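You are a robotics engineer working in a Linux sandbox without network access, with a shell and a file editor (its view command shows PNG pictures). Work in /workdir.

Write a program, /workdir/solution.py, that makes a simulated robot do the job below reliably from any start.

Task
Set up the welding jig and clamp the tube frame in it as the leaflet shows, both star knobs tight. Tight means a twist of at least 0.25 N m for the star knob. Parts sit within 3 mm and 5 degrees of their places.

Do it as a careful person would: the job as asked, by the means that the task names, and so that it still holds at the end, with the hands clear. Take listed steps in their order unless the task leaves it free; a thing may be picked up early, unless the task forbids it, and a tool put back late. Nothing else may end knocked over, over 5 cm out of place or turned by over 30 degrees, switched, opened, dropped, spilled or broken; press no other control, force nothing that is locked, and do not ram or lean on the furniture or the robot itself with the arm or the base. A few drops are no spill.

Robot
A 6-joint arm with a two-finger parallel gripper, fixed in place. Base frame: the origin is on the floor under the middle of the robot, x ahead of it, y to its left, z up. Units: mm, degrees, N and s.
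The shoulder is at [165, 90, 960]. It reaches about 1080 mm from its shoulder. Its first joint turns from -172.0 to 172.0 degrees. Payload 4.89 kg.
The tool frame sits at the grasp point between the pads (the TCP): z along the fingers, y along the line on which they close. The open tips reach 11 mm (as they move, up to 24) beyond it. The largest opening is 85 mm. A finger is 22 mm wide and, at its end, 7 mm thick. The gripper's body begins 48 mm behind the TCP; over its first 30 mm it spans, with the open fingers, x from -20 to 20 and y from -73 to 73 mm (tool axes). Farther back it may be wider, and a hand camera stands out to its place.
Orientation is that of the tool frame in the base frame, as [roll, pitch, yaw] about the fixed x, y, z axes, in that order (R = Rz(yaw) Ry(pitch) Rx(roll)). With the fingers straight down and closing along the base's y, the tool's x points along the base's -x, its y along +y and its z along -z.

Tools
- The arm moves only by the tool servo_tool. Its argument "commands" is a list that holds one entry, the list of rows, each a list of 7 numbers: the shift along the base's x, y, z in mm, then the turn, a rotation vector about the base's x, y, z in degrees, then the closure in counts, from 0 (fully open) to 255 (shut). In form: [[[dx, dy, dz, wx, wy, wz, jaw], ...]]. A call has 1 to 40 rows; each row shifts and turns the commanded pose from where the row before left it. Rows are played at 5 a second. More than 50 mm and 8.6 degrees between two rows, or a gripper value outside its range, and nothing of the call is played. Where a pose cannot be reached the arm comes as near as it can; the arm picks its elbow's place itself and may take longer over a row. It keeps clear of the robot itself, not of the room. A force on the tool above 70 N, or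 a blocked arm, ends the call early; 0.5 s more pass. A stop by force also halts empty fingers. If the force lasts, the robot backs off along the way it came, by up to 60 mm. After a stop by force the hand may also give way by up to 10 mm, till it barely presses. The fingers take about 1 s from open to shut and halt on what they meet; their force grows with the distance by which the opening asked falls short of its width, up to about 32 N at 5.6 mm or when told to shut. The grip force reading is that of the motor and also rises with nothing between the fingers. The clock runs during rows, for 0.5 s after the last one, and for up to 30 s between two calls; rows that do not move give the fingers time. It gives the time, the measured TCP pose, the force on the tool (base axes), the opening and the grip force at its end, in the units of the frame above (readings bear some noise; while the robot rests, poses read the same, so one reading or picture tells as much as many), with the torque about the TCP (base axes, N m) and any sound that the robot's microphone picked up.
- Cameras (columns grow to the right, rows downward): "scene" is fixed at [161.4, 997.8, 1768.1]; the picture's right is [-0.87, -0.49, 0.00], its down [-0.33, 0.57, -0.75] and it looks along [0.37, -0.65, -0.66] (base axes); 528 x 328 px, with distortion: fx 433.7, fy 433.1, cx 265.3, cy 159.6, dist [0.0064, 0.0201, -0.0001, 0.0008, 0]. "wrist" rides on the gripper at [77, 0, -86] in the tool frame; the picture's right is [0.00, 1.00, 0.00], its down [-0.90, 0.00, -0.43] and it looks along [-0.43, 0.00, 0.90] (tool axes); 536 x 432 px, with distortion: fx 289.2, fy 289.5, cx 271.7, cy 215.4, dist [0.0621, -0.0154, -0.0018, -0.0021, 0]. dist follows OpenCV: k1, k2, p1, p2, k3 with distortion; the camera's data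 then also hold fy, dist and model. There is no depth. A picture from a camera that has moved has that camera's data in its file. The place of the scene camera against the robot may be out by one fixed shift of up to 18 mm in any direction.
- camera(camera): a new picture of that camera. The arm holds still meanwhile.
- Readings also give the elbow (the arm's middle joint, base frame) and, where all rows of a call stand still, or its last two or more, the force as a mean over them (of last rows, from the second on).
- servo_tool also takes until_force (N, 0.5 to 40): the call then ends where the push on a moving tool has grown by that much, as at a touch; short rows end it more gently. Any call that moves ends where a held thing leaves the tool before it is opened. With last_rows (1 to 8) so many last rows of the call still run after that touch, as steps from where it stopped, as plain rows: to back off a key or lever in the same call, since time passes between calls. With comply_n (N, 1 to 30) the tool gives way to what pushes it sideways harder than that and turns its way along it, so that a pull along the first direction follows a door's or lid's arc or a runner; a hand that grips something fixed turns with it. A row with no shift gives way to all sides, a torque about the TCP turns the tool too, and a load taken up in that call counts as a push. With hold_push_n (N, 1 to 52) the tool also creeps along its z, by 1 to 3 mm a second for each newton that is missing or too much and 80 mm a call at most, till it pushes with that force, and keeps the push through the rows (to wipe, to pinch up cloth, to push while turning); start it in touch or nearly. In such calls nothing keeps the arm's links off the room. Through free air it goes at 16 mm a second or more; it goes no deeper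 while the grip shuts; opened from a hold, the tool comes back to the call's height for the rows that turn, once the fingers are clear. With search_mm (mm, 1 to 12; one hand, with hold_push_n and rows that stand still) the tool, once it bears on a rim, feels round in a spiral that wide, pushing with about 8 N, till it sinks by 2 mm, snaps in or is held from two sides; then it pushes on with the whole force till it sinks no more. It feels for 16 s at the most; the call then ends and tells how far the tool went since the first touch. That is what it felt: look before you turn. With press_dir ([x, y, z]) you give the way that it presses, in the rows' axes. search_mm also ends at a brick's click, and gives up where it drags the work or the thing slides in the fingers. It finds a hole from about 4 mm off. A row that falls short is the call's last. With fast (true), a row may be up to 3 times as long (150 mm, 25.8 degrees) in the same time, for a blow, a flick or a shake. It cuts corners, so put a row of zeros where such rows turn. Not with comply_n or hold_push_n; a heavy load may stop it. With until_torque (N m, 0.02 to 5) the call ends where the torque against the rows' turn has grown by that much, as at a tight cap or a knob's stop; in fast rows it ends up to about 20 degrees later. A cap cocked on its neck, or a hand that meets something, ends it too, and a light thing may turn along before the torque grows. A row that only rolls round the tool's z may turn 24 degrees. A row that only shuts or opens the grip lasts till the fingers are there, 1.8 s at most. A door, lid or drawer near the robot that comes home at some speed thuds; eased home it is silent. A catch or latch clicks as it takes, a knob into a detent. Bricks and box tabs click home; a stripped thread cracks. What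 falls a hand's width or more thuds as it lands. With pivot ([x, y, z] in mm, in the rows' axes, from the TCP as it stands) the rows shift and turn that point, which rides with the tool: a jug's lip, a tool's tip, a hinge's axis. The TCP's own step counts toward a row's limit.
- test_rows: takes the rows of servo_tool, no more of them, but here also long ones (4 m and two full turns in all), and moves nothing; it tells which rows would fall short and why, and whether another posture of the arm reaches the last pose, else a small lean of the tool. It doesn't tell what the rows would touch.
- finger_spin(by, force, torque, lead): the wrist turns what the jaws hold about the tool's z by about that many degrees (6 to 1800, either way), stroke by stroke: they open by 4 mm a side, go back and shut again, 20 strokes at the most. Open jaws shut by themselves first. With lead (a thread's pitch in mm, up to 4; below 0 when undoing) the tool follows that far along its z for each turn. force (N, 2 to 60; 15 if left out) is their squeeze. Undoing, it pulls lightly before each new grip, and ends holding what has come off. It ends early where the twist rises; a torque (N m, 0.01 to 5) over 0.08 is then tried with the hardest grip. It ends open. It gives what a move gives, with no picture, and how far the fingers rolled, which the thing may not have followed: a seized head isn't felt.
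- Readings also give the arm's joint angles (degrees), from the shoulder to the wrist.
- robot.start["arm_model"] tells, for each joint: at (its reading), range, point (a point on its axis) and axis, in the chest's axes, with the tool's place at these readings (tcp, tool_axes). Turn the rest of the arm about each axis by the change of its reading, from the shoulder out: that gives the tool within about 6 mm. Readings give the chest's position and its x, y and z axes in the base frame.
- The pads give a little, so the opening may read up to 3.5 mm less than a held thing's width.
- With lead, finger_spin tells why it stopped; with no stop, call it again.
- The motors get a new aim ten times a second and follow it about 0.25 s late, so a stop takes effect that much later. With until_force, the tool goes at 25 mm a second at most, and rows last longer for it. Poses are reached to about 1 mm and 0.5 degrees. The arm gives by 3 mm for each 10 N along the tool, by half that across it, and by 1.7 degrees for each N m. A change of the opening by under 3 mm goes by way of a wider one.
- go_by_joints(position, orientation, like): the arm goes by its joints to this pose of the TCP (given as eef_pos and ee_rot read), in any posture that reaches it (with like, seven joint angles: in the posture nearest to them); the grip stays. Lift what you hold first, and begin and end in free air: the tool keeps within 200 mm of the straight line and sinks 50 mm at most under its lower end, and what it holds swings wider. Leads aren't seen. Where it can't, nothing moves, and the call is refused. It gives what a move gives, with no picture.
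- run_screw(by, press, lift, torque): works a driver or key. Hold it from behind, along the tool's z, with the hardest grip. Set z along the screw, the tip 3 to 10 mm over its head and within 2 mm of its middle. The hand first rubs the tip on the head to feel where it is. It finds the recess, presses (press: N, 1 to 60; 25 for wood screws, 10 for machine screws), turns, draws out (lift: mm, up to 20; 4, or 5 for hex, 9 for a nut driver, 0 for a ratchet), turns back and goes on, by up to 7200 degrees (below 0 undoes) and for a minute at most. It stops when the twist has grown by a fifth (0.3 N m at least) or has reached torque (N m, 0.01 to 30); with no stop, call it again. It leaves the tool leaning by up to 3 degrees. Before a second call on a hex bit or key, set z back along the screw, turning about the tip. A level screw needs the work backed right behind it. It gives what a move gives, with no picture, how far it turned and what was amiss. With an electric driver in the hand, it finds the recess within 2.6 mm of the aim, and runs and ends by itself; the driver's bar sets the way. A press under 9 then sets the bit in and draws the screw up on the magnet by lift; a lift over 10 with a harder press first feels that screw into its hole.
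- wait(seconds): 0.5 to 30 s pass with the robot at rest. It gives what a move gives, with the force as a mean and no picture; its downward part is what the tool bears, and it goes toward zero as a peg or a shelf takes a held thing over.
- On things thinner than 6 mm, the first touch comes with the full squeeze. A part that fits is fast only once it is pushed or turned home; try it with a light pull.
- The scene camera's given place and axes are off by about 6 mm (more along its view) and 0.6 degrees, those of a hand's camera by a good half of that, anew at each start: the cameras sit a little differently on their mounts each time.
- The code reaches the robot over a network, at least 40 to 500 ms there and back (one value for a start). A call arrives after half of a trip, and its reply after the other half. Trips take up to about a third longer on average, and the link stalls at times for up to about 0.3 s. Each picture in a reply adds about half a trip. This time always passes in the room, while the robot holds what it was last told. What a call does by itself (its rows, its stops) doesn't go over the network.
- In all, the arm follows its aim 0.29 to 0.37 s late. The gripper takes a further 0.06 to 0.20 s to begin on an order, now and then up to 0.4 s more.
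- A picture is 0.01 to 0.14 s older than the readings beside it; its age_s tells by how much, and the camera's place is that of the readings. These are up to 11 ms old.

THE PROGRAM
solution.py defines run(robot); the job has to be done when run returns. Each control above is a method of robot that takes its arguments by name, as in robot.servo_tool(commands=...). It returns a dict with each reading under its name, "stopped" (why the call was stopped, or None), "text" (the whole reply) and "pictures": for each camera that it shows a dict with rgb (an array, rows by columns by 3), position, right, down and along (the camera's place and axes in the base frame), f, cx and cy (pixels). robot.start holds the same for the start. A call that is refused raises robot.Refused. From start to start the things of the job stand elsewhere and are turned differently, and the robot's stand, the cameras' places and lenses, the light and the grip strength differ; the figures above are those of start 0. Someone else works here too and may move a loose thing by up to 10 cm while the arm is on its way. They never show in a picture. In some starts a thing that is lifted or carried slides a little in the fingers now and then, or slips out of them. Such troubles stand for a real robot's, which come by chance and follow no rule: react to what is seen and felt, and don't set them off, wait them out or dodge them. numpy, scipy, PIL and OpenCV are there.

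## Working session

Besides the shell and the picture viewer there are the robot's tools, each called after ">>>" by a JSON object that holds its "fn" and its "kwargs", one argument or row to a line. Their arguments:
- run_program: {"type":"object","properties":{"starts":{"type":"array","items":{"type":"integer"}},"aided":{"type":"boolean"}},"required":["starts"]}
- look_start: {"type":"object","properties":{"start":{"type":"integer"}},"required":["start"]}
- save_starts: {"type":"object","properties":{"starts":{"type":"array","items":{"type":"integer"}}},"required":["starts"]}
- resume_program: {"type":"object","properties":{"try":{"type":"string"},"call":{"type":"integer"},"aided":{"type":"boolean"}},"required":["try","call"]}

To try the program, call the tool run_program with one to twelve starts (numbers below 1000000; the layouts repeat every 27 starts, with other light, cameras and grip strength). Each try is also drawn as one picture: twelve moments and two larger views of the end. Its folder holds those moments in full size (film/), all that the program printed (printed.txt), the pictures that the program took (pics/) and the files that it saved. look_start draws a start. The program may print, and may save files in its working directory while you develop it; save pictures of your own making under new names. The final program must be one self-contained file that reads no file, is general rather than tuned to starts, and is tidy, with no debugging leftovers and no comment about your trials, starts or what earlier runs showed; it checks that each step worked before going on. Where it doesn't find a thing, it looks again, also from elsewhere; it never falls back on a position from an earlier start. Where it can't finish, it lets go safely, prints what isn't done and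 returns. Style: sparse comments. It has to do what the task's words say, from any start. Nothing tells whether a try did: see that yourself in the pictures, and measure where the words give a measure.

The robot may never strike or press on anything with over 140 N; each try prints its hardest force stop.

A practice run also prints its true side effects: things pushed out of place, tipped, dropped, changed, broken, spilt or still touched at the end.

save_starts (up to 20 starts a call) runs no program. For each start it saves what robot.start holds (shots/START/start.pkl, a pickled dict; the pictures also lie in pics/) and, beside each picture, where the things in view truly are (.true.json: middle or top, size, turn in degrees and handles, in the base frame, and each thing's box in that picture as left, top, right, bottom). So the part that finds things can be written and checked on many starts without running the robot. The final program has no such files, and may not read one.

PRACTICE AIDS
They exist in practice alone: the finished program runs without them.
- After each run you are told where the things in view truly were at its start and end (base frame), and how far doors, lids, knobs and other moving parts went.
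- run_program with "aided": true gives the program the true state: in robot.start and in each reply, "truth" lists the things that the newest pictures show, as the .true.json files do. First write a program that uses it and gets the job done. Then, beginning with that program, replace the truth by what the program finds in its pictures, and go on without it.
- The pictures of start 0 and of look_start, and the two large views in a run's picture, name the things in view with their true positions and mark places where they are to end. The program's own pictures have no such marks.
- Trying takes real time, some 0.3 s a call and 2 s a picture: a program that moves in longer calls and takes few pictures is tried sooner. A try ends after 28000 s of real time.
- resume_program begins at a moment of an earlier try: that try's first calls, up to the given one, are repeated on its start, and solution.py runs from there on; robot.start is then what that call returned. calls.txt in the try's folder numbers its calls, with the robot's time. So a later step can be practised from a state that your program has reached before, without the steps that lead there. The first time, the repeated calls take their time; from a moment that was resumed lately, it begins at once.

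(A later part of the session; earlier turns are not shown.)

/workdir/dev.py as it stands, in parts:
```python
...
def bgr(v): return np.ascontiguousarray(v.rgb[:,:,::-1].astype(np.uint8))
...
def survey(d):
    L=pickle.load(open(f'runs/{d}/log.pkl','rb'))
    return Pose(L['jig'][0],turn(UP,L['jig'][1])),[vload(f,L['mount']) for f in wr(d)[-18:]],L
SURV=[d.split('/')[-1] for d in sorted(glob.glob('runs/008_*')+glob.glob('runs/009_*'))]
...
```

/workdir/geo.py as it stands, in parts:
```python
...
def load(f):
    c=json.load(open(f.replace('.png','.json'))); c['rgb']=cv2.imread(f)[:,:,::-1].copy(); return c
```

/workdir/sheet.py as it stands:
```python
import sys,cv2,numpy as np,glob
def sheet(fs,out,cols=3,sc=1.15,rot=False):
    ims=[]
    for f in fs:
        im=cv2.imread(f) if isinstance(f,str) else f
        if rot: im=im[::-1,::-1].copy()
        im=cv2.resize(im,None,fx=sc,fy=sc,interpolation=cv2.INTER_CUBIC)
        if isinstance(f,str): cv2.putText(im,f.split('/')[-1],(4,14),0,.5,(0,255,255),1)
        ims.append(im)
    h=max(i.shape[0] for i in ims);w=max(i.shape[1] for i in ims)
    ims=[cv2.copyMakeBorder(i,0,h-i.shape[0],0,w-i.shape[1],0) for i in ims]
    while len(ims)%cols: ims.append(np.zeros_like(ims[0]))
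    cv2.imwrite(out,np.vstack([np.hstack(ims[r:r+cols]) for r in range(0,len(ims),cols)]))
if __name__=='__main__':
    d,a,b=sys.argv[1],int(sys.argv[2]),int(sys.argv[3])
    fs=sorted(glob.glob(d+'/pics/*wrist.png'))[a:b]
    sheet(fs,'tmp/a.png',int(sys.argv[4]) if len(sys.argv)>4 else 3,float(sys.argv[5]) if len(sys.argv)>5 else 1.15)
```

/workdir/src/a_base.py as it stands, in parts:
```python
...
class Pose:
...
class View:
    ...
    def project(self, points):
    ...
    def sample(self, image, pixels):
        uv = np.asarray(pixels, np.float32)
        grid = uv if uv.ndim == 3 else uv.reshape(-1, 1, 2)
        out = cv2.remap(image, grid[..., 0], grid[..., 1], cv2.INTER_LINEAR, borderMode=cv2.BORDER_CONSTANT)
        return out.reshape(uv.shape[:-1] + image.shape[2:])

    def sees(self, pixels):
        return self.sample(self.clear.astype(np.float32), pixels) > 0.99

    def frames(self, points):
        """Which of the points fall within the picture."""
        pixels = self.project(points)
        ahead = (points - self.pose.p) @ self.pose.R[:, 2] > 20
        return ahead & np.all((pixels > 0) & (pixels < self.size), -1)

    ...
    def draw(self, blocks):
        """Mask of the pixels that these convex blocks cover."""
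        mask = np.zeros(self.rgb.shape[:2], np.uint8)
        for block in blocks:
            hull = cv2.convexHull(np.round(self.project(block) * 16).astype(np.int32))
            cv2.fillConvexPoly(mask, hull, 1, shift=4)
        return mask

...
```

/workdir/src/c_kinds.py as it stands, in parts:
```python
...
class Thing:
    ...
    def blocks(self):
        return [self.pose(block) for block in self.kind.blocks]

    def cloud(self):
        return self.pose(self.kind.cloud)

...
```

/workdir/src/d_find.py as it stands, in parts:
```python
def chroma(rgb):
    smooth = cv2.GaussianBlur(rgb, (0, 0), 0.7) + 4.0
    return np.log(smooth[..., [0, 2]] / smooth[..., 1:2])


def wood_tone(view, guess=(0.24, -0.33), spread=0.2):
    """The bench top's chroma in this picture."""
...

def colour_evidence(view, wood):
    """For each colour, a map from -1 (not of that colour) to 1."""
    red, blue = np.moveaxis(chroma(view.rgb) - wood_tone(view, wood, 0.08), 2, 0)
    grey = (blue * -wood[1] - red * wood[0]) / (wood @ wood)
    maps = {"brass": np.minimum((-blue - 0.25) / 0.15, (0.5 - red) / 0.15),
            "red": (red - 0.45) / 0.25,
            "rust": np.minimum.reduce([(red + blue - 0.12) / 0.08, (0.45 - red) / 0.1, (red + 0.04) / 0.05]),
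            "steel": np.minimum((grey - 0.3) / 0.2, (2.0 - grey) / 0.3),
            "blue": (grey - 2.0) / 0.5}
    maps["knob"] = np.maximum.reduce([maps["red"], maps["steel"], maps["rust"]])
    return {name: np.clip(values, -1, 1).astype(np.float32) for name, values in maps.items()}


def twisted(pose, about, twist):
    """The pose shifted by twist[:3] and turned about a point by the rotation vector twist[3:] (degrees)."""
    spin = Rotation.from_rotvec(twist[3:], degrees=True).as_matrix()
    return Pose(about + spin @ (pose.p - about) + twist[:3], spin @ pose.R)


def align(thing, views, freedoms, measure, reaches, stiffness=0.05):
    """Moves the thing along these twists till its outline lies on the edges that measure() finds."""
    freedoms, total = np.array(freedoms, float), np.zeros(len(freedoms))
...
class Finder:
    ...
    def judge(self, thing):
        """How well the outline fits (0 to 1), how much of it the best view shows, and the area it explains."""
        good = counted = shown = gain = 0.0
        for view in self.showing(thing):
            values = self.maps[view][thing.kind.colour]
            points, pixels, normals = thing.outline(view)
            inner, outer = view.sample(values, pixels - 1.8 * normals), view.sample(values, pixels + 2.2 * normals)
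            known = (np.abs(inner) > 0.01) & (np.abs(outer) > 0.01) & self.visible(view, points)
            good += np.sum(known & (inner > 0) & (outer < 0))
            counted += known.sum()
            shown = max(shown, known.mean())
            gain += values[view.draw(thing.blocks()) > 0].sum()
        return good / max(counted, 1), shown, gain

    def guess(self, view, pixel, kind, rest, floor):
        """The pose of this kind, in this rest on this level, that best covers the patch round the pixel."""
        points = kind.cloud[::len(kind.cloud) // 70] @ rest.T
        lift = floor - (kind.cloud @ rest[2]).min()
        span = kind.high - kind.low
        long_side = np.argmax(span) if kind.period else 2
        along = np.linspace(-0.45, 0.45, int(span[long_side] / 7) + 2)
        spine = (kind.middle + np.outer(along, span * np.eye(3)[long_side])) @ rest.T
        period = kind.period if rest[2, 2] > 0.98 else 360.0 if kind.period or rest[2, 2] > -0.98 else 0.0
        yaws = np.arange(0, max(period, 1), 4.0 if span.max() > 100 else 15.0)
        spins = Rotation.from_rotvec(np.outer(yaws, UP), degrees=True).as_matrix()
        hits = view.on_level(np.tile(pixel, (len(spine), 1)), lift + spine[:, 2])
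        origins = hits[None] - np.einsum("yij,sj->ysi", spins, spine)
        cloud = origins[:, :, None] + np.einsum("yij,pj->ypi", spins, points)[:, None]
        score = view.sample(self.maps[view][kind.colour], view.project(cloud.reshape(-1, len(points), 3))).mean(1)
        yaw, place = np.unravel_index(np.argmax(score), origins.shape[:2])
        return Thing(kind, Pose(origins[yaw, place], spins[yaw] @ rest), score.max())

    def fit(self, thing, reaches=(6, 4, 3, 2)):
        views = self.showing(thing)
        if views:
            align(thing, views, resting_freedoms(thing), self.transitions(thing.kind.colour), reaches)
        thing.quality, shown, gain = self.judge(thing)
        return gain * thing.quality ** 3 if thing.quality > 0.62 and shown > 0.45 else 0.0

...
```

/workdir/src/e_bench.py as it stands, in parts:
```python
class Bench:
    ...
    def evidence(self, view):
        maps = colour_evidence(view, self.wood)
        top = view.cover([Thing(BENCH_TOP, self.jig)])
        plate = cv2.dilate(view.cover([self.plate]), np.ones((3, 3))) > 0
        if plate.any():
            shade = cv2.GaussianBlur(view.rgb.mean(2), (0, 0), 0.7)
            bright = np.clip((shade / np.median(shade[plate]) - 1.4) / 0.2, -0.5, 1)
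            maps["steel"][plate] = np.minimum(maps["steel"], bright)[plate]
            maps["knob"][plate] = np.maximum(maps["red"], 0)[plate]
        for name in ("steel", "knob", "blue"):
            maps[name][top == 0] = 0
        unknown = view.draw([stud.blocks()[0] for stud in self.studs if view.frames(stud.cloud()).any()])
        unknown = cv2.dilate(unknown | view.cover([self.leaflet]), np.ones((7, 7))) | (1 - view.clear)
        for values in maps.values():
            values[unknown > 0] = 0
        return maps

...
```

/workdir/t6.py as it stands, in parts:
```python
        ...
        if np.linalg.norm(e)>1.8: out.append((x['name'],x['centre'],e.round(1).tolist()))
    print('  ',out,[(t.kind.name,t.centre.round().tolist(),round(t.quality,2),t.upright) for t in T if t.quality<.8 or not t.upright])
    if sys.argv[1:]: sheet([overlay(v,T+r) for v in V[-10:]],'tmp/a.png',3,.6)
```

View /workdir/tmp/a.png

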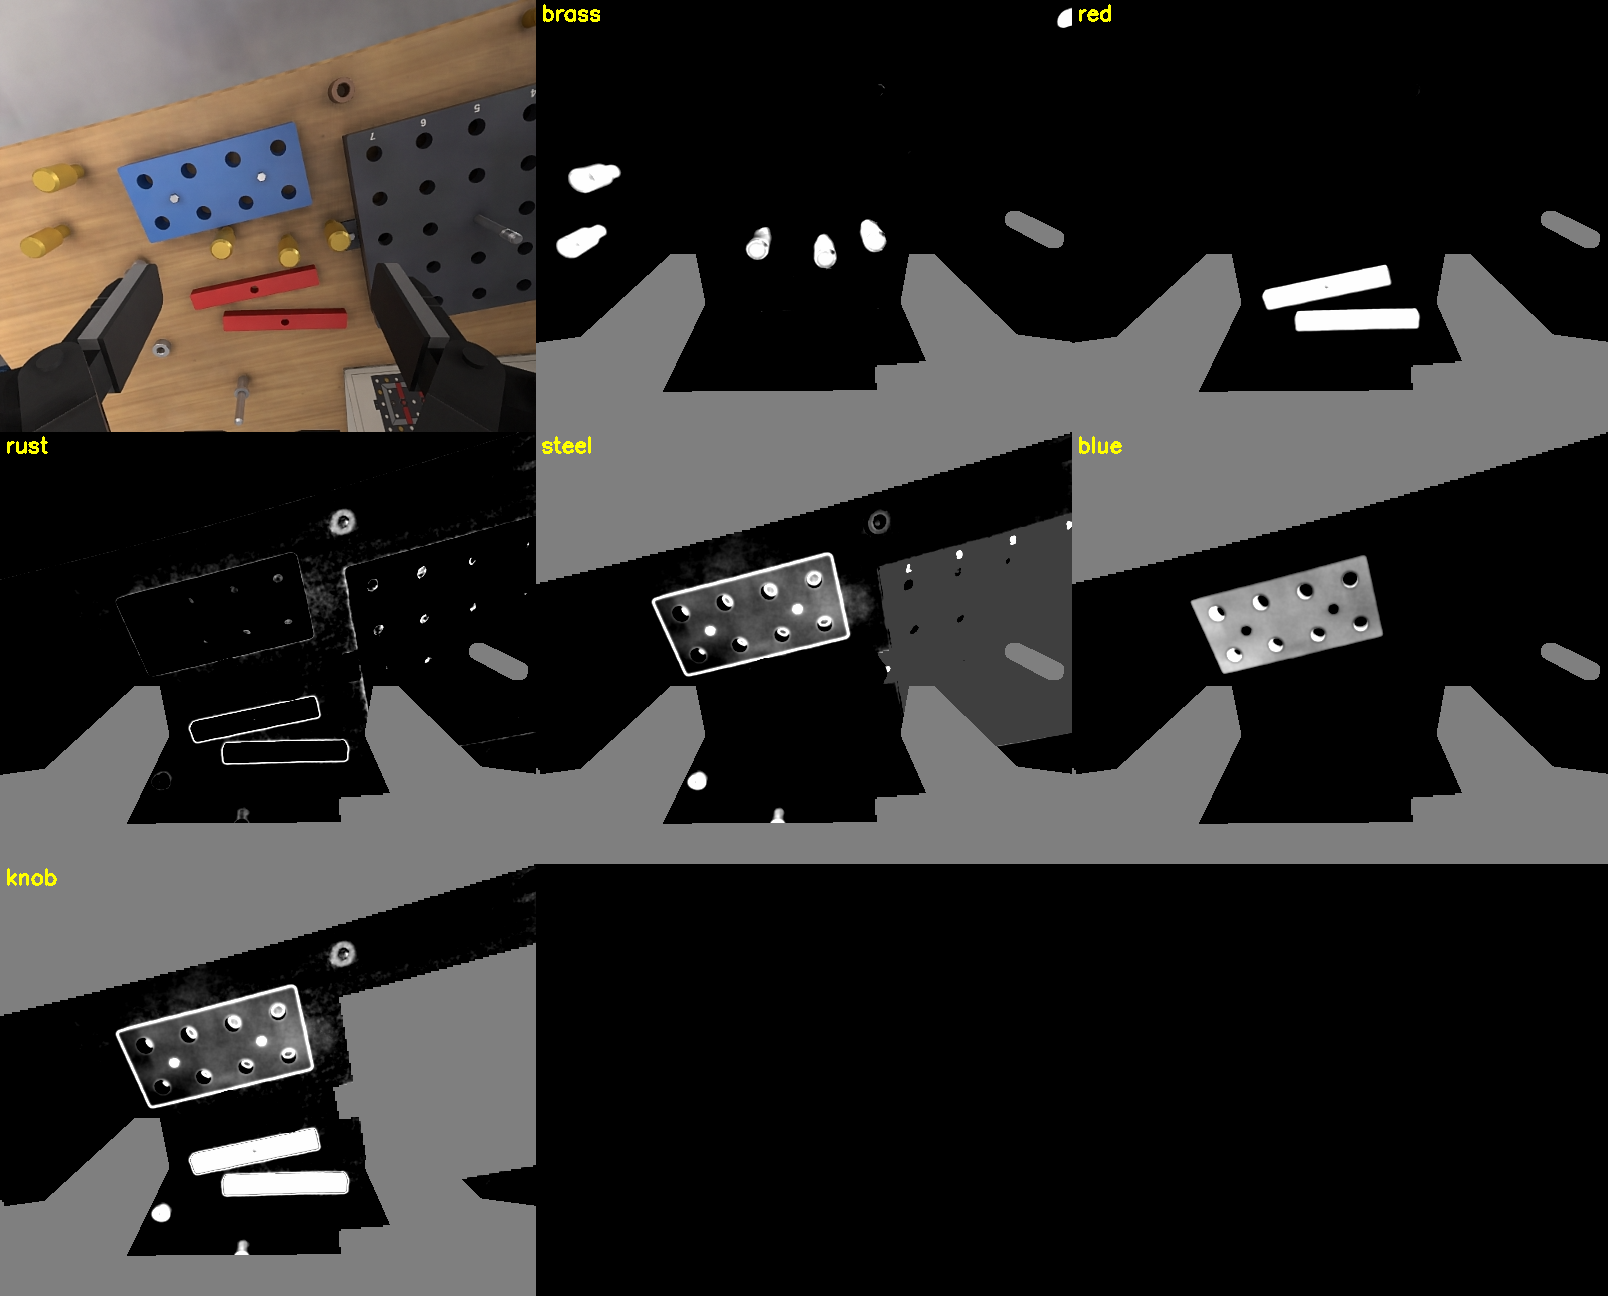

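```bash
cd /workdir; sed -i 's|(2.0 - grey) / 0.3)|(1.65 - grey) / 0.2)|; s|"blue": (grey - 2.0) / 0.5|"blue": (grey - 1.6) / 0.3|' src/d_find.py; python t6.py
```

```text
008_start5 1 [-103.9 -320.7  -32. ] 0.91 dict_values([2, 6, 2, 2, 2, 2, 2]) 18 t 2.6 29.3
   [('hinge barrel', [889.0, 12.0, 751.0], [999.0, 999.0, 999.0]), ('hinge barrel', [583.0, -219.0, 751.0], [999.0, 999.0, 999.0])] [('locating pin', [739.0, -520.0, 750.0], np.float64(0.99), np.False_), ('star knob', [859.0, 351.0, 753.0], np.float64(0.78), np.True_), ('star knob', [955.0, 327.0, 753.0], np.float64(0.71), np.True_)]
008_start7 1 [-103.3 -310.2  -32. ] 0.69 dict_values([2, 2, 6, 2, 2, 2, 2]) 18 t 2.2 15.0
   [('stop pin', [453.0, 122.0, 752.0], [2.1, 0.3, 0.7]), ('locating pin', [897.0, 291.0, 773.0], [1.7, 0.9, 0.3]), ('hinge barrel', [802.0, 412.0, 751.0], [999.0, 999.0, 999.0]), ('thick washer', [878.0, 168.0, 745.0], [2.4, 0.1, 0.3]), ('hinge barrel', [530.0, 542.0, 751.0], [999.0, 999.0, 999.0])] [('stop pin', [455.0, 122.0, 753.0], np.float64(0.88), np.False_), ('star knob', [155.0, 702.0, 753.0], np.float64(0.71), np.True_)]
009_start1 1 [-103.5 -320.5  -32. ] 0.86 dict_values([2, 2, 2, 6, 2, 2, 2]) 18 t 1.9 18.2
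   [('hinge barrel', [390.0, -336.0, 751.0], [999.0, 999.0, 999.0]), ('hinge barrel', [755.0, -98.0, 751.0], [999.0, 999.0, 999.0])] [('star knob', [399.0, 318.0, 754.0], np.float64(0.68), np.True_), ('star knob', [825.0, 236.0, 754.0], np.float64(0.69), np.True_)]
009_start12 1 [-104.  -320.3  -32. ] 0.88 dict_values([4, 2, 6, 2, 1, 2, 1]) 18 t 1.9 20.6
   [('long frame tube', [987.0, 172.0, 752.0], [0.8, -1.8, 0.8]), ('hinge barrel', [698.0, -142.0, 751.0], [999.0, 999.0, 999.0]), ('long frame tube', [772.0, 392.0, 752.0], [215.8, -221.8, 0.8]), ('hinge barrel', [1015.0, -173.0, 751.0], [999.0, 999.0, 999.0]), ('bridge clamp', [1035.0, -298.0, 746.0], [0.6, -1.8, 0.3])] [('short tube', [822.0, 383.0, 753.0], np.float64(0.73), np.True_), ('short tube', [753.0, 293.0, 753.0], np.float64(0.74), np.True_), ('washer', [628.0, -302.0, 745.0], np.float64(0.72), np.True_), ('star knob', [649.0, 208.0, 753.0], np.float64(0.72), np.True_)]
009_start13 1 [-105.  -301.9  -32. ] 0.65 dict_values([2, 2, 2, 5, 2, 2, 1]) 16 t 1.9 17.3
   [('stop pin', [534.0, -332.0, 766.0], [62.1, -180.2, 0.3]), ('long frame tube', [653.0, 177.0, 752.0], [-5.1, 0.6, 0.8]), ('locating pin', [861.0, -483.0, 773.0], [1.8, 0.8, 0.3]), ('hinge barrel', [888.0, -10.0, 751.0], [999.0, 999.0, 999.0]), ('thick washer', [843.0, -392.0, 745.0], [1.9, 1.1, 0.3]), ('hinge barrel', [734.0, -548.0, 751.0], [999.0, 999.0, 999.0])] [('long tube', [648.0, 178.0, 753.0], np.float64(0.78), np.True_), ('long tube', [706.0, 241.0, 753.0], np.float64(0.79), np.True_), ('washer', [888.0, -318.0, 745.0], np.float64(0.71), np.True_), ('washer', [845.0, -391.0, 745.0], np.float64(0.78), np.True_), ('star knob', [879.0, 99.0, 753.0], np.float64(0.63), np.True_)]
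009_start15 1 [-104.  -320.2  -32. ] 0.93 dict_values([2, 2, 2, 6, 2, 2, 2]) 18 t 2.0 15.9
   [('hinge barrel', [510.0, 641.0, 751.0], [999.0, 999.0, 999.0]), ('hinge barrel', [735.0, 367.0, 751.0], [999.0, 999.0, 999.0])] [('stop pin', [472.0, 338.0, 766.0], np.float64(0.76), np.True_), ('star knob', [436.0, 699.0, 753.0], np.float64(0.76), np.True_), ('star knob', [343.0, 945.0, 753.0], np.float64(0.68), np.True_)]
009_start17 1 [-105.  -320.5  -32. ] 0.87 dict_values([2, 2, 2, 6, 2, 2, 2]) 18 t 2.0 15.8
   [('stop pin', [600.0, -100.0, 766.0], [-0.0, -2.0, 0.2]), ('locating pin', [754.0, -283.0, 750.0], [-0.9, -2.1, -0.2]), ('hinge barrel', [573.0, -241.0, 751.0], [999.0, 999.0, 999.0]), ('bridge clamp', [721.0, -486.0, 746.0], [-0.2, -1.9, 0.2]), ('thick washer', [570.0, -330.0, 745.0], [0.7, -2.8, 0.2]), ('short frame tube', [570.0, 207.0, 752.0], [0.5, -2.4, 0.7]), ('locating pin', [732.0, -320.0, 773.0], [0.0, -2.5, 0.2]), ('hinge barrel', [873.0, -336.0, 751.0], [999.0, 999.0, 999.0])] [('short tube', [570.0, 205.0, 753.0], np.float64(0.72), np.True_), ('locating pin', [732.0, -323.0, 773.0], np.float64(0.66), np.True_), ('locating pin', [753.0, -285.0, 750.0], np.float64(0.83), np.False_), ('washer', [571.0, -333.0, 745.0], np.float64(0.67), np.True_), ('star knob', [730.0, 408.0, 753.0], np.float64(0.78), np.True_), ('star knob', [920.0, 109.0, 753.0], np.float64(0.7), np.True_)]
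009_start21 1 [-103.4 -321.   -32. ] 0.89 dict_values([1, 4, 6, 2, 2, 2, 2]) 19 t 2.1 19.3
   [('long frame tube', [741.0, -54.0, 752.0], [116.6, -23.2, 0.7]), ('hinge barrel', [532.0, -564.0, 751.0], [999.0, 999.0, 999.0]), ('hinge barrel', [475.0, -449.0, 751.0], [999.0, 999.0, 999.0])] [('short tube', [780.0, -87.0, 753.0], np.float64(0.76), np.True_), ('stop pin', [196.0, -409.0, 766.0], np.float64(0.73), np.True_), ('washer', [474.0, -521.0, 745.0], np.float64(0.79), np.True_), ('star knob', [1121.0, 3.0, 753.0], np.float64(0.77), np.True_)]
009_start22 1 [-103.4 -320.6  -32. ] 0.9 dict_values([4, 2, 1, 6, 2, 2, 2]) 19 t 2.0 19.1
   [('long frame tube', [242.0, 569.0, 752.0], [-1.6, -0.9, 0.9]), ('hinge barrel', [432.0, 166.0, 751.0], [999.0, 999.0, 999.0]), ('thick washer', [632.0, 363.0, 745.0], [2.0, -0.6, 0.4]), ('long frame tube', [162.0, 601.0, 752.0], [78.4, -32.9, 0.9]), ('short frame tube', [-30.0, 716.0, 752.0], [1.6, 0.2, 0.9]), ('locating pin', [723.0, -12.0, 773.0], [1.6, -1.4, 0.4]), ('hinge barrel', [690.0, 23.0, 751.0], [999.0, 999.0, 999.0])] [('locating pin', [540.0, -21.0, 773.0], np.float64(0.73), np.True_), ('stop pin', [665.0, -3.0, 753.0], np.float64(0.99), np.False_)]
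009_start26 1 [-102.  -310.2  -32. ] 0.67 dict_values([2, 2, 2, 6, 2, 2, 1]) 17 t 2.0 20.1
   [('locating pin', [833.0, -265.0, 773.0], [2.6, -0.5, -0.0]), ('hinge barrel', [557.0, -109.0, 751.0], [999.0, 999.0, 999.0]), ('thick washer', [760.0, -170.0, 745.0], [2.6, -0.6, -0.0]), ('locating pin', [684.0, -229.0, 773.0], [2.2, -0.3, -0.0]), ('hinge barrel', [724.0, 82.0, 751.0], [999.0, 999.0, 999.0])] [('short tube', [613.0, 600.0, 752.0], np.float64(0.8), np.True_), ('locating pin', [686.0, -229.0, 773.0], np.float64(0.75), np.True_), ('washer', [763.0, -171.0, 745.0], np.float64(0.77), np.True_), ('star knob', [538.0, 443.0, 753.0], np.float64(0.71), np.True_)]
009_start4 1 [-105.3 -319.9  -32. ] 0.89 dict_values([2, 2, 2, 5, 2, 2, 2]) 17 t 1.9 18.8
   [('stop pin', [570.0, -95.0, 768.0], [-103.3, -115.6, -1.8]), ('hinge barrel', [794.0, -1.0, 751.0], [999.0, 999.0, 999.0]), ('long frame tube', [748.0, 436.0, 752.0], [-1.6, 1.0, 0.7]), ('hinge barrel', [811.0, -301.0, 751.0], [999.0, 999.0, 999.0])] [('stop pin', [467.0, -211.0, 766.0], np.float64(0.77), np.True_), ('star knob', [816.0, 569.0, 753.0], np.float64(0.67), np.True_)]
009_start6 1 [-102.9 -320.8  -32. ] 0.95 dict_values([2, 2, 2, 6, 2, 2, 2]) 18 t 1.9 15.6
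   [('hinge barrel', [794.0, -298.0, 751.0], [999.0, 999.0, 999.0]), ('bridge clamp', [251.0, -613.0, 746.0], [14.4, 50.5, 0.4]), ('hinge barrel', [412.0, -409.0, 751.0], [999.0, 999.0, 999.0])] [('bridge clamp', [265.0, -563.0, 746.0], np.float64(0.75), np.True_), ('locating pin', [267.0, -336.0, 773.0], np.float64(0.68), np.True_)]
```

```bash
cd /workdir; cat > t7.py <<'E'
from dev import *
ims=[]
for d in SURV:
    jig,V,L=survey(d); wood=wood_tone(V[-9])
    tr=[x for x in L['truth'] if x]; tr=tr[-1] if tr else json.load(open(f"shots/{d.split('start')[1]}/pics/000_scene.true.json"))['things']
    row=[];st=[]
    for x in tr:
        if x['name']!='hinge barrel': continue
        t=Thing(BARREL,Pose(np.array(x['centre'])-[0,0,11]))
        for v in V[-10:]:
            c=v.project(t.centre)
            if not (v.sees(v.project(t.cloud())).all() and np.all(c>24) and np.all(c<v.size-24)): continue
            ch=chroma(v.rgb)-wood_tone(v,wood,.08); m=v.draw(t.blocks()); k=np.ones((3,3))
            sh=np.log(cv2.GaussianBlur(v.rgb[...,1],(0,0),.7)+4); loc=cv2.medianBlur((sh*45).astype(np.uint8),61)/45.
            F=np.dstack([ch,sh-loc]); i=cv2.erode(m,k)>0; o=(cv2.dilate(m,k,iterations=6)-cv2.dilate(m,k,iterations=3))>0
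            st.append(np.r_[np.median(F[i],0),np.median(F[o],0)])
            if len(row)<4:
                x0,y0=c.astype(int); s=np.s_[y0-24:y0+24,x0-24:x0+24]
                g=lambda a:np.dstack([np.clip(a[s],0,1)*255]*3).astype(np.uint8)
                row.append(np.hstack([bgr(v)[s],g((ch[...,0]+ch[...,1])/.3),g((ch[...,0]+ch[...,1])/.5-F[...,2]*.8)]))
    print(d,np.round(np.mean(st,0),2),np.round(np.std(st,0),2))
    ims+=row+[row[0]]*(4-len(row))
sheet(ims,'tmp/a.png',4,3)
E
python t7.py
```

```text
008_start5 [-0.03  0.17 -0.21 -0.05  0.09  0.  ] [0.1  0.09 0.15 0.09 0.13 0.01]
008_start7 [ 0.07  0.03 -0.65  0.   -0.    0.01] [0.03 0.03 0.16 0.01 0.01 0.04]
009_start1 [ 0.06  0.06 -0.59 -0.    0.01  0.02] [0.03 0.04 0.24 0.   0.02 0.02]
009_start12 [ 0.06  0.07 -0.46 -0.    0.03 -0.02] [0.04 0.04 0.37 0.01 0.06 0.03]
009_start13 [ 0.09  0.03 -0.7   0.    0.01 -0.01] [0.04 0.05 0.25 0.01 0.02 0.02]
009_start15 [ 0.1   0.03 -0.66  0.    0.01  0.01] [0.02 0.02 0.1  0.01 0.02 0.03]
009_start17 [ 0.07  0.06 -0.6   0.01 -0.   -0.03] [0.03 0.04 0.2  0.01 0.02 0.04]
009_start21 [ 0.09  0.04 -0.66  0.01 -0.   -0.01] [0.04 0.04 0.22 0.   0.01 0.03]
009_start22 [ 0.02  0.1  -0.28  0.    0.01 -0.04] [0.01 0.02 0.18 0.   0.01 0.03]
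009_start26 [ 0.06  0.07 -0.54  0.01  0.02  0.01] [0.02 0.03 0.23 0.   0.02 0.05]
009_start4 [ 0.06  0.05 -0.62  0.01 -0.   -0.03] [0.02 0.02 0.1  0.01 0.01 0.02]
009_start6 [ 0.08  0.05 -0.66  0.01  0.    0.02] [0.02 0.02 0.12 0.   0.01 0.02]
```

View /workdir/tmp/a.png

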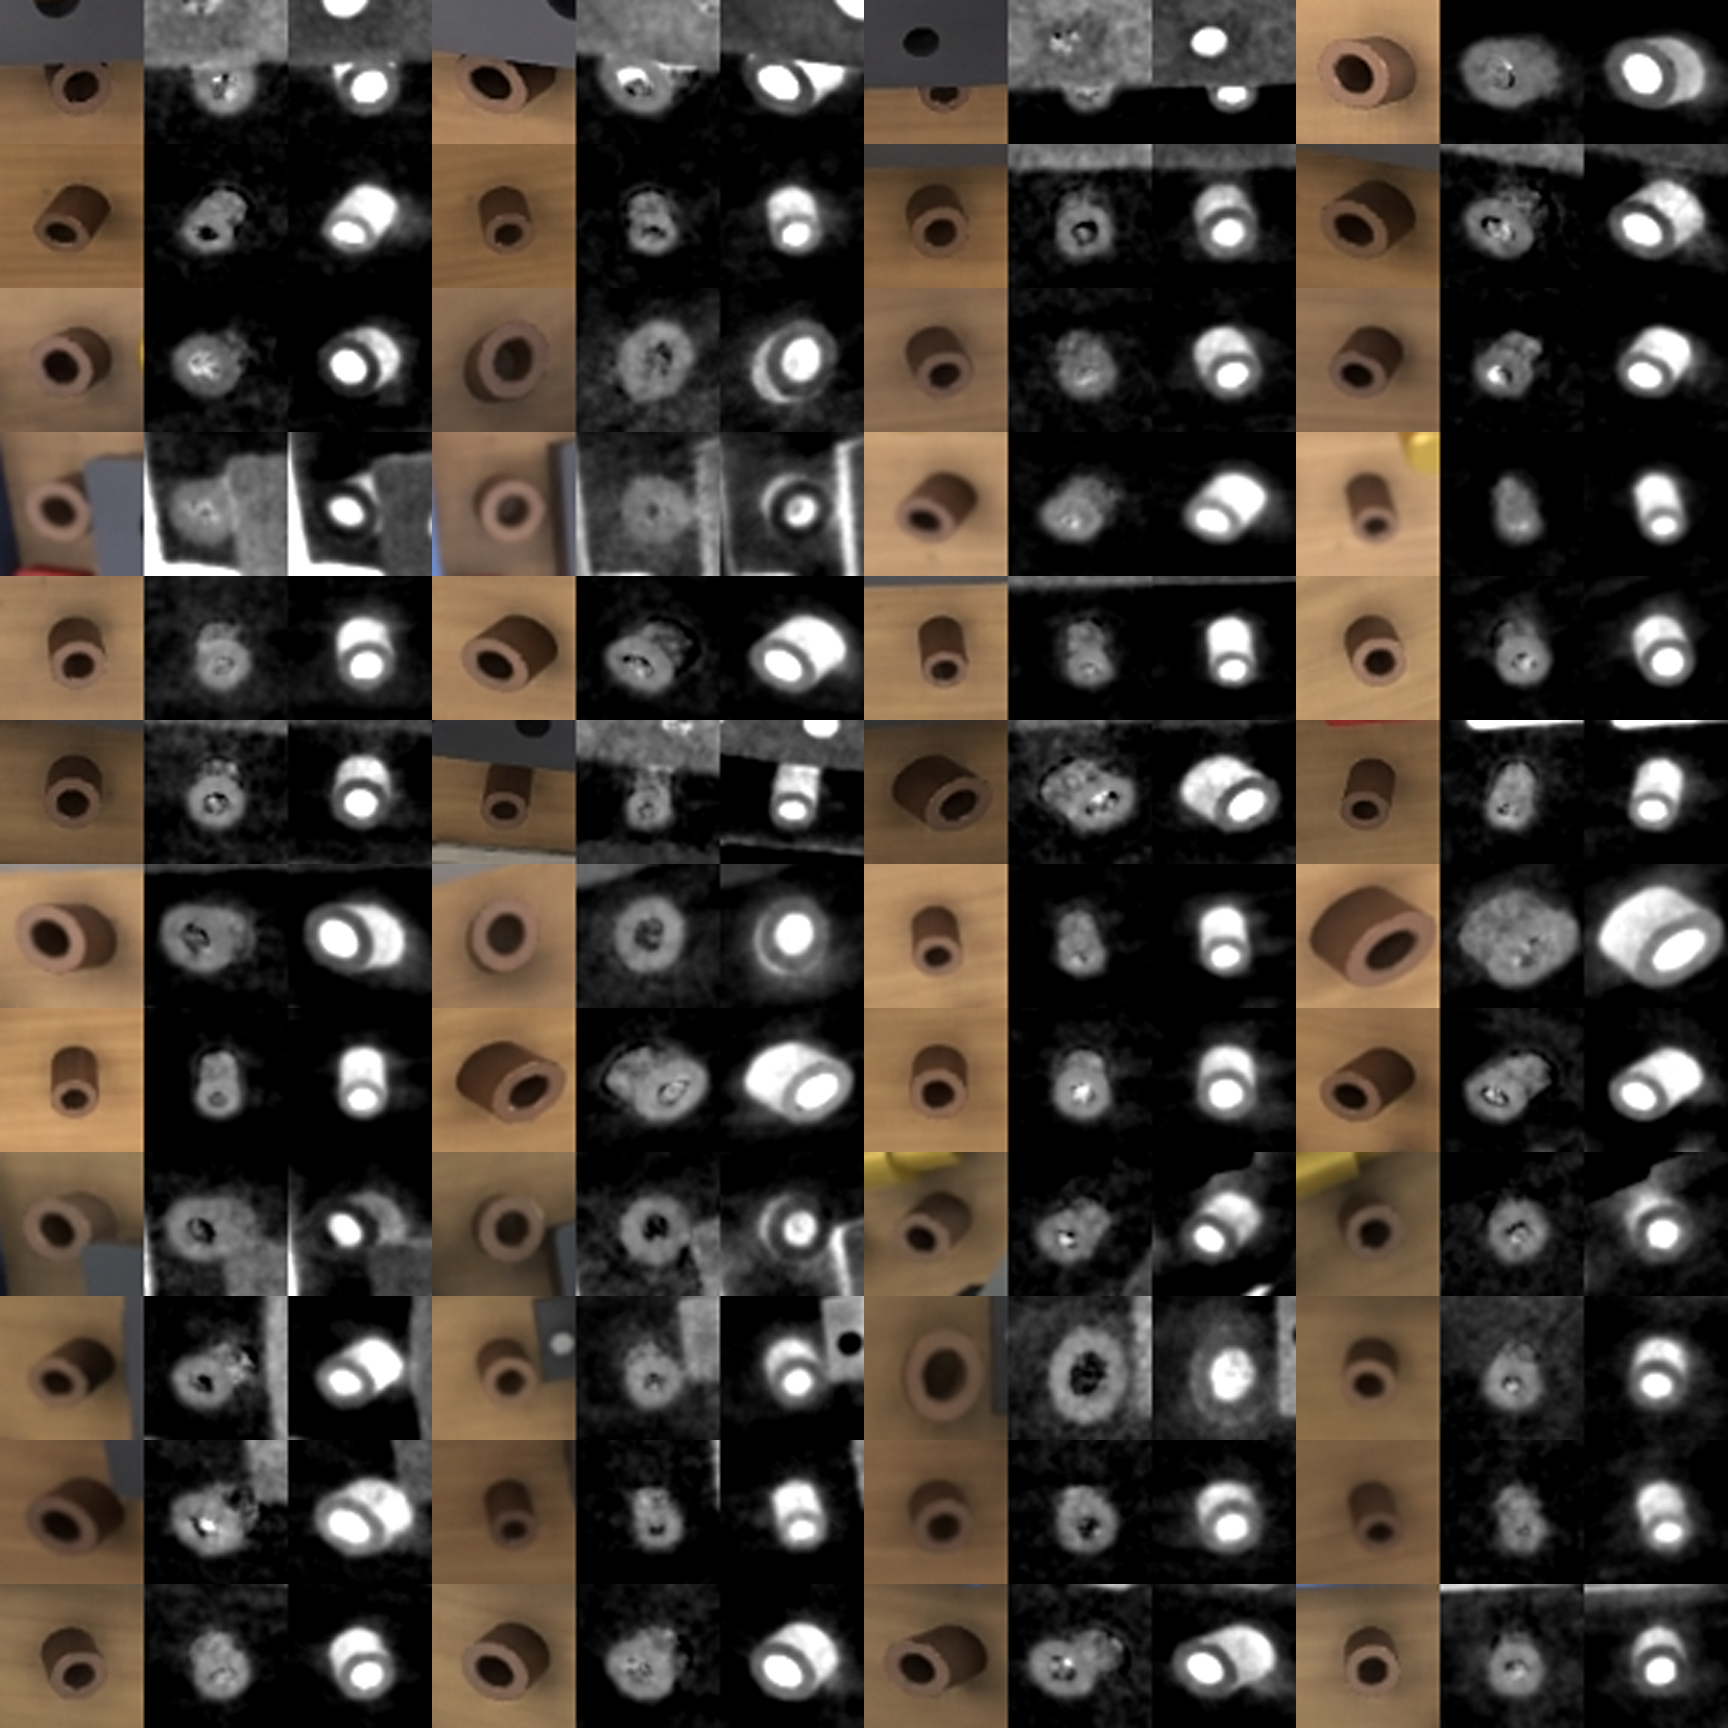

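```bash
cd /workdir; python - <<'E'
s=open('src/d_find.py').read()
a=s.index('def colour_evidence'); b=s.index('def twisted')
s=s[:a]+'''def colour_evidence(view, wood):
    """For each colour, a map from -1 (not of that colour) to 1."""
    red, blue = np.moveaxis(chroma(view.rgb) - wood_tone(view, wood, 0.08), 2, 0)
    grey = (blue * -wood[1] - red * wood[0]) / (wood @ wood)
    maps = {"brass": np.minimum((-blue - 0.25) / 0.15, (0.5 - red) / 0.15),
            "red": (red - 0.45) / 0.25,
            "steel": np.minimum((grey - 0.3) / 0.2, (1.65 - grey) / 0.2),
            "blue": (grey - 1.6) / 0.3}
    brown = (grey < 0.45) & (maps["brass"] < 0) & (maps["red"] < 0)
    shade = np.log(cv2.GaussianBlur(view.rgb[..., 1], (0, 0), 0.7) + 4.0)
    rusty = (2.0 * (red + blue) - 0.8 * (shade - np.median(shade[brown] if brown.any() else shade))).astype(np.float32)
    plain = cv2.erode(brown * view.clear, np.ones((5, 5))).astype(np.float32)
    filled = cv2.blur(rusty * plain, (61, 61)) / (cv2.blur(plain, (61, 61)) + 1e-3)
    around = cv2.medianBlur(np.clip(np.where(plain > 0, rusty, filled) * 80 + 100, 0, 255).astype(np.uint8), 81)
    rusty -= (around - 100.0) / 80
    maps["rust"] = np.where(brown | ((rusty > 1.0) & (grey < 0.9) & (red < 0.45)), (rusty - 0.25) / 0.15, -1)
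    maps["knob"] = np.maximum.reduce([maps["red"], maps["steel"], (rusty - 0.6) / 0.3])
    return {name: np.clip(values, -1, 1).astype(np.float32) for name, values in maps.items()}


'''+s[b:]
a=s.index('        cloud = origins[:, :, None]'); b=s.index('    def fit(self')
s=s[:a]+'''        clouds = (origins[:, :, None] + np.einsum("yij,pj->ypi", spins, points)[:, None]).reshape(-1, len(points), 3)
        cover = lambda v, which: v.sample(self.maps[v][kind.colour], v.project(clouds[which])).mean(1)
        own = cover(view, slice(None))
        leaders = np.argsort(-own)[:80]
        best = leaders[np.argmax(sum(cover(v, leaders) for v in self.views if v.frames(clouds[leaders[0]]).any()))]
        yaw, place = np.unravel_index(best, origins.shape[:2])
        return Thing(kind, Pose(origins[yaw, place], spins[yaw] @ rest), own[best])

'''+s[b:]
s=s.replace("def fit(self, thing, reaches=(6, 4, 3, 2)):","def fit(self, thing, reaches=(10, 6, 4, 2.5)):")
s=s.replace('''        return gain * thing.quality ** 3 if thing.quality > 0.62 and shown > 0.45 else 0.0''','''        return gain * thing.quality ** 2 if thing.quality > 0.6 and shown > 0.4 else 0.0''')
s=s.replace("values[view.draw(thing.blocks()) > 0].sum()","values[view.draw(thing.blocks()) > 0].sum(dtype=float)")
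open('src/d_find.py','w').write(s)
s=open('src/e_bench.py').read()
s=s.replace('''            maps["steel"][plate] =''','''            maps["rust"][plate] = -np.maximum.reduce([maps[name] for name in ("steel", "red", "brass", "blue")])[plate]
            maps["steel"][plate] =''')
s=s.replace('("steel", "knob", "blue"):','("steel", "knob", "blue", "rust"):')
open('src/e_bench.py','w').write(s)
s=open('t6.py').read()
s=s.replace("round(t.quality,2),t.upright)","float(round(t.quality,2)),int(t.upright))").replace(">1.8",">3").replace("t.quality<.8","t.quality<.7")
open('t6.py','w').write(s)
E
python t6.py
```

```text
008_start5 1 [-103.9 -320.7  -32. ] 0.91 dict_values([1, 6, 2, 4, 2, 2, 1, 2]) 20 t 2.2 24.3
   [('long frame tube', [706.0, 174.0, 752.0], [130.6, 69.3, 0.9]), ('hinge barrel', [889.0, 12.0, 751.0], [-306.9, -230.6, 0.4])] [('locating pin', [739.0, -520.0, 750.0], 0.99, 0)]
008_start7 1 [-103.4 -320.6  -32. ] 0.87 dict_values([2, 2, 2, 6, 2, 2, 2, 2]) 20 t 2.0 15.2
   [] [('stop pin', [455.0, 122.0, 753.0], 0.88, 0)]
009_start1 1 [-103.5 -320.5  -32. ] 0.86 dict_values([2, 2, 2, 6, 2, 2, 2, 2]) 20 t 2.2 18.7
   [] [('hinge barrel', [390.0, -337.0, 752.0], 0.68, 1)]
009_start12 1 [-104.  -320.3  -32. ] 0.88 dict_values([3, 2, 2, 6, 2, 2, 1, 2]) 20 t 2.0 20.4
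   [('hinge barrel', [698.0, -142.0, 751.0], [315.9, -31.3, 0.3]), ('long frame tube', [772.0, 392.0, 752.0], [-3.1, -0.8, 0.8])] []
009_start13 1 [-105.1 -320.8  -32. ] 0.91 dict_values([4, 1, 2, 2, 5, 2, 2, 2]) 20 t 2.2 20.9
   [('stop pin', [534.0, -332.0, 766.0], [62.1, -180.2, 0.3]), ('long frame tube', [653.0, 177.0, 752.0], [53.0, 63.8, 0.8])] [('short tube', [643.0, 330.0, 753.0], 0.67, 0), ('bridge clamp', [734.0, -360.0, 753.0], 0.62, 0)]
009_start15 1 [-104.  -320.2  -32. ] 0.93 dict_values([2, 2, 2, 6, 2, 2, 2, 2]) 20 t 2.4 18.3
   [] []
009_start17 1 [-105.  -320.5  -32. ] 0.87 dict_values([2, 2, 2, 2, 6, 2, 2, 2]) 20 t 2.3 21.7
   [] [('locating pin', [732.0, -322.0, 773.0], 0.69, 1), ('locating pin', [753.0, -285.0, 750.0], 0.86, 0), ('washer', [571.0, -333.0, 745.0], 0.65, 1)]
009_start21 1 [-103.5 -321.   -32. ] 0.89 dict_values([1, 4, 6, 2, 2, 2, 2, 2]) 21 t 2.3 24.4
   [('long frame tube', [741.0, -54.0, 752.0], [116.6, -23.2, 0.7])] [('short tube', [761.0, -70.0, 753.0], 0.69, 1)]
009_start22 1 [-103.4 -320.6  -32. ] 0.9 dict_values([4, 2, 1, 6, 2, 2, 1, 2]) 20 t 2.5 25.4
   [('hinge barrel', [432.0, 166.0, 751.0], [257.4, -143.6, 0.4]), ('long frame tube', [162.0, 601.0, 752.0], [78.7, -32.7, 0.9])] [('stop pin', [665.0, -3.0, 753.0], 0.99, 0), ('hinge barrel', [689.0, 22.0, 751.0], 0.67, 1)]
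009_start26 1 [-101.9 -321.3  -32. ] 0.89 dict_values([2, 2, 2, 6, 2, 2, 2, 2]) 20 t 2.5 22.1
   [] []
009_start4 1 [-105.2 -319.9  -32. ] 0.88 dict_values([2, 2, 2, 5, 2, 2, 2, 2]) 19 t 2.4 23.5
   [('stop pin', [570.0, -95.0, 768.0], [-103.3, -115.6, -1.8])] []
009_start6 1 [-102.8 -320.8  -32. ] 0.94 dict_values([2, 2, 2, 6, 2, 2, 2, 2]) 20 t 2.4 21.9
   [] [('locating pin', [267.0, -336.0, 773.0], 0.67, 1)]
```

```bash
cd /workdir; python t6.py 009_start13
```

```text
009_start13 1 [-105.1 -320.8  -32. ] 0.91 dict_values([4, 1, 2, 2, 5, 2, 2, 2]) 20 t 2.5 21.8
   [('stop pin', [534.0, -332.0, 766.0], [62.1, -180.2, 0.3]), ('long frame tube', [653.0, 177.0, 752.0], [53.0, 63.8, 0.8])] [('short tube', [643.0, 330.0, 753.0], 0.67, 0), ('bridge clamp', [734.0, -360.0, 753.0], 0.62, 0)]
```

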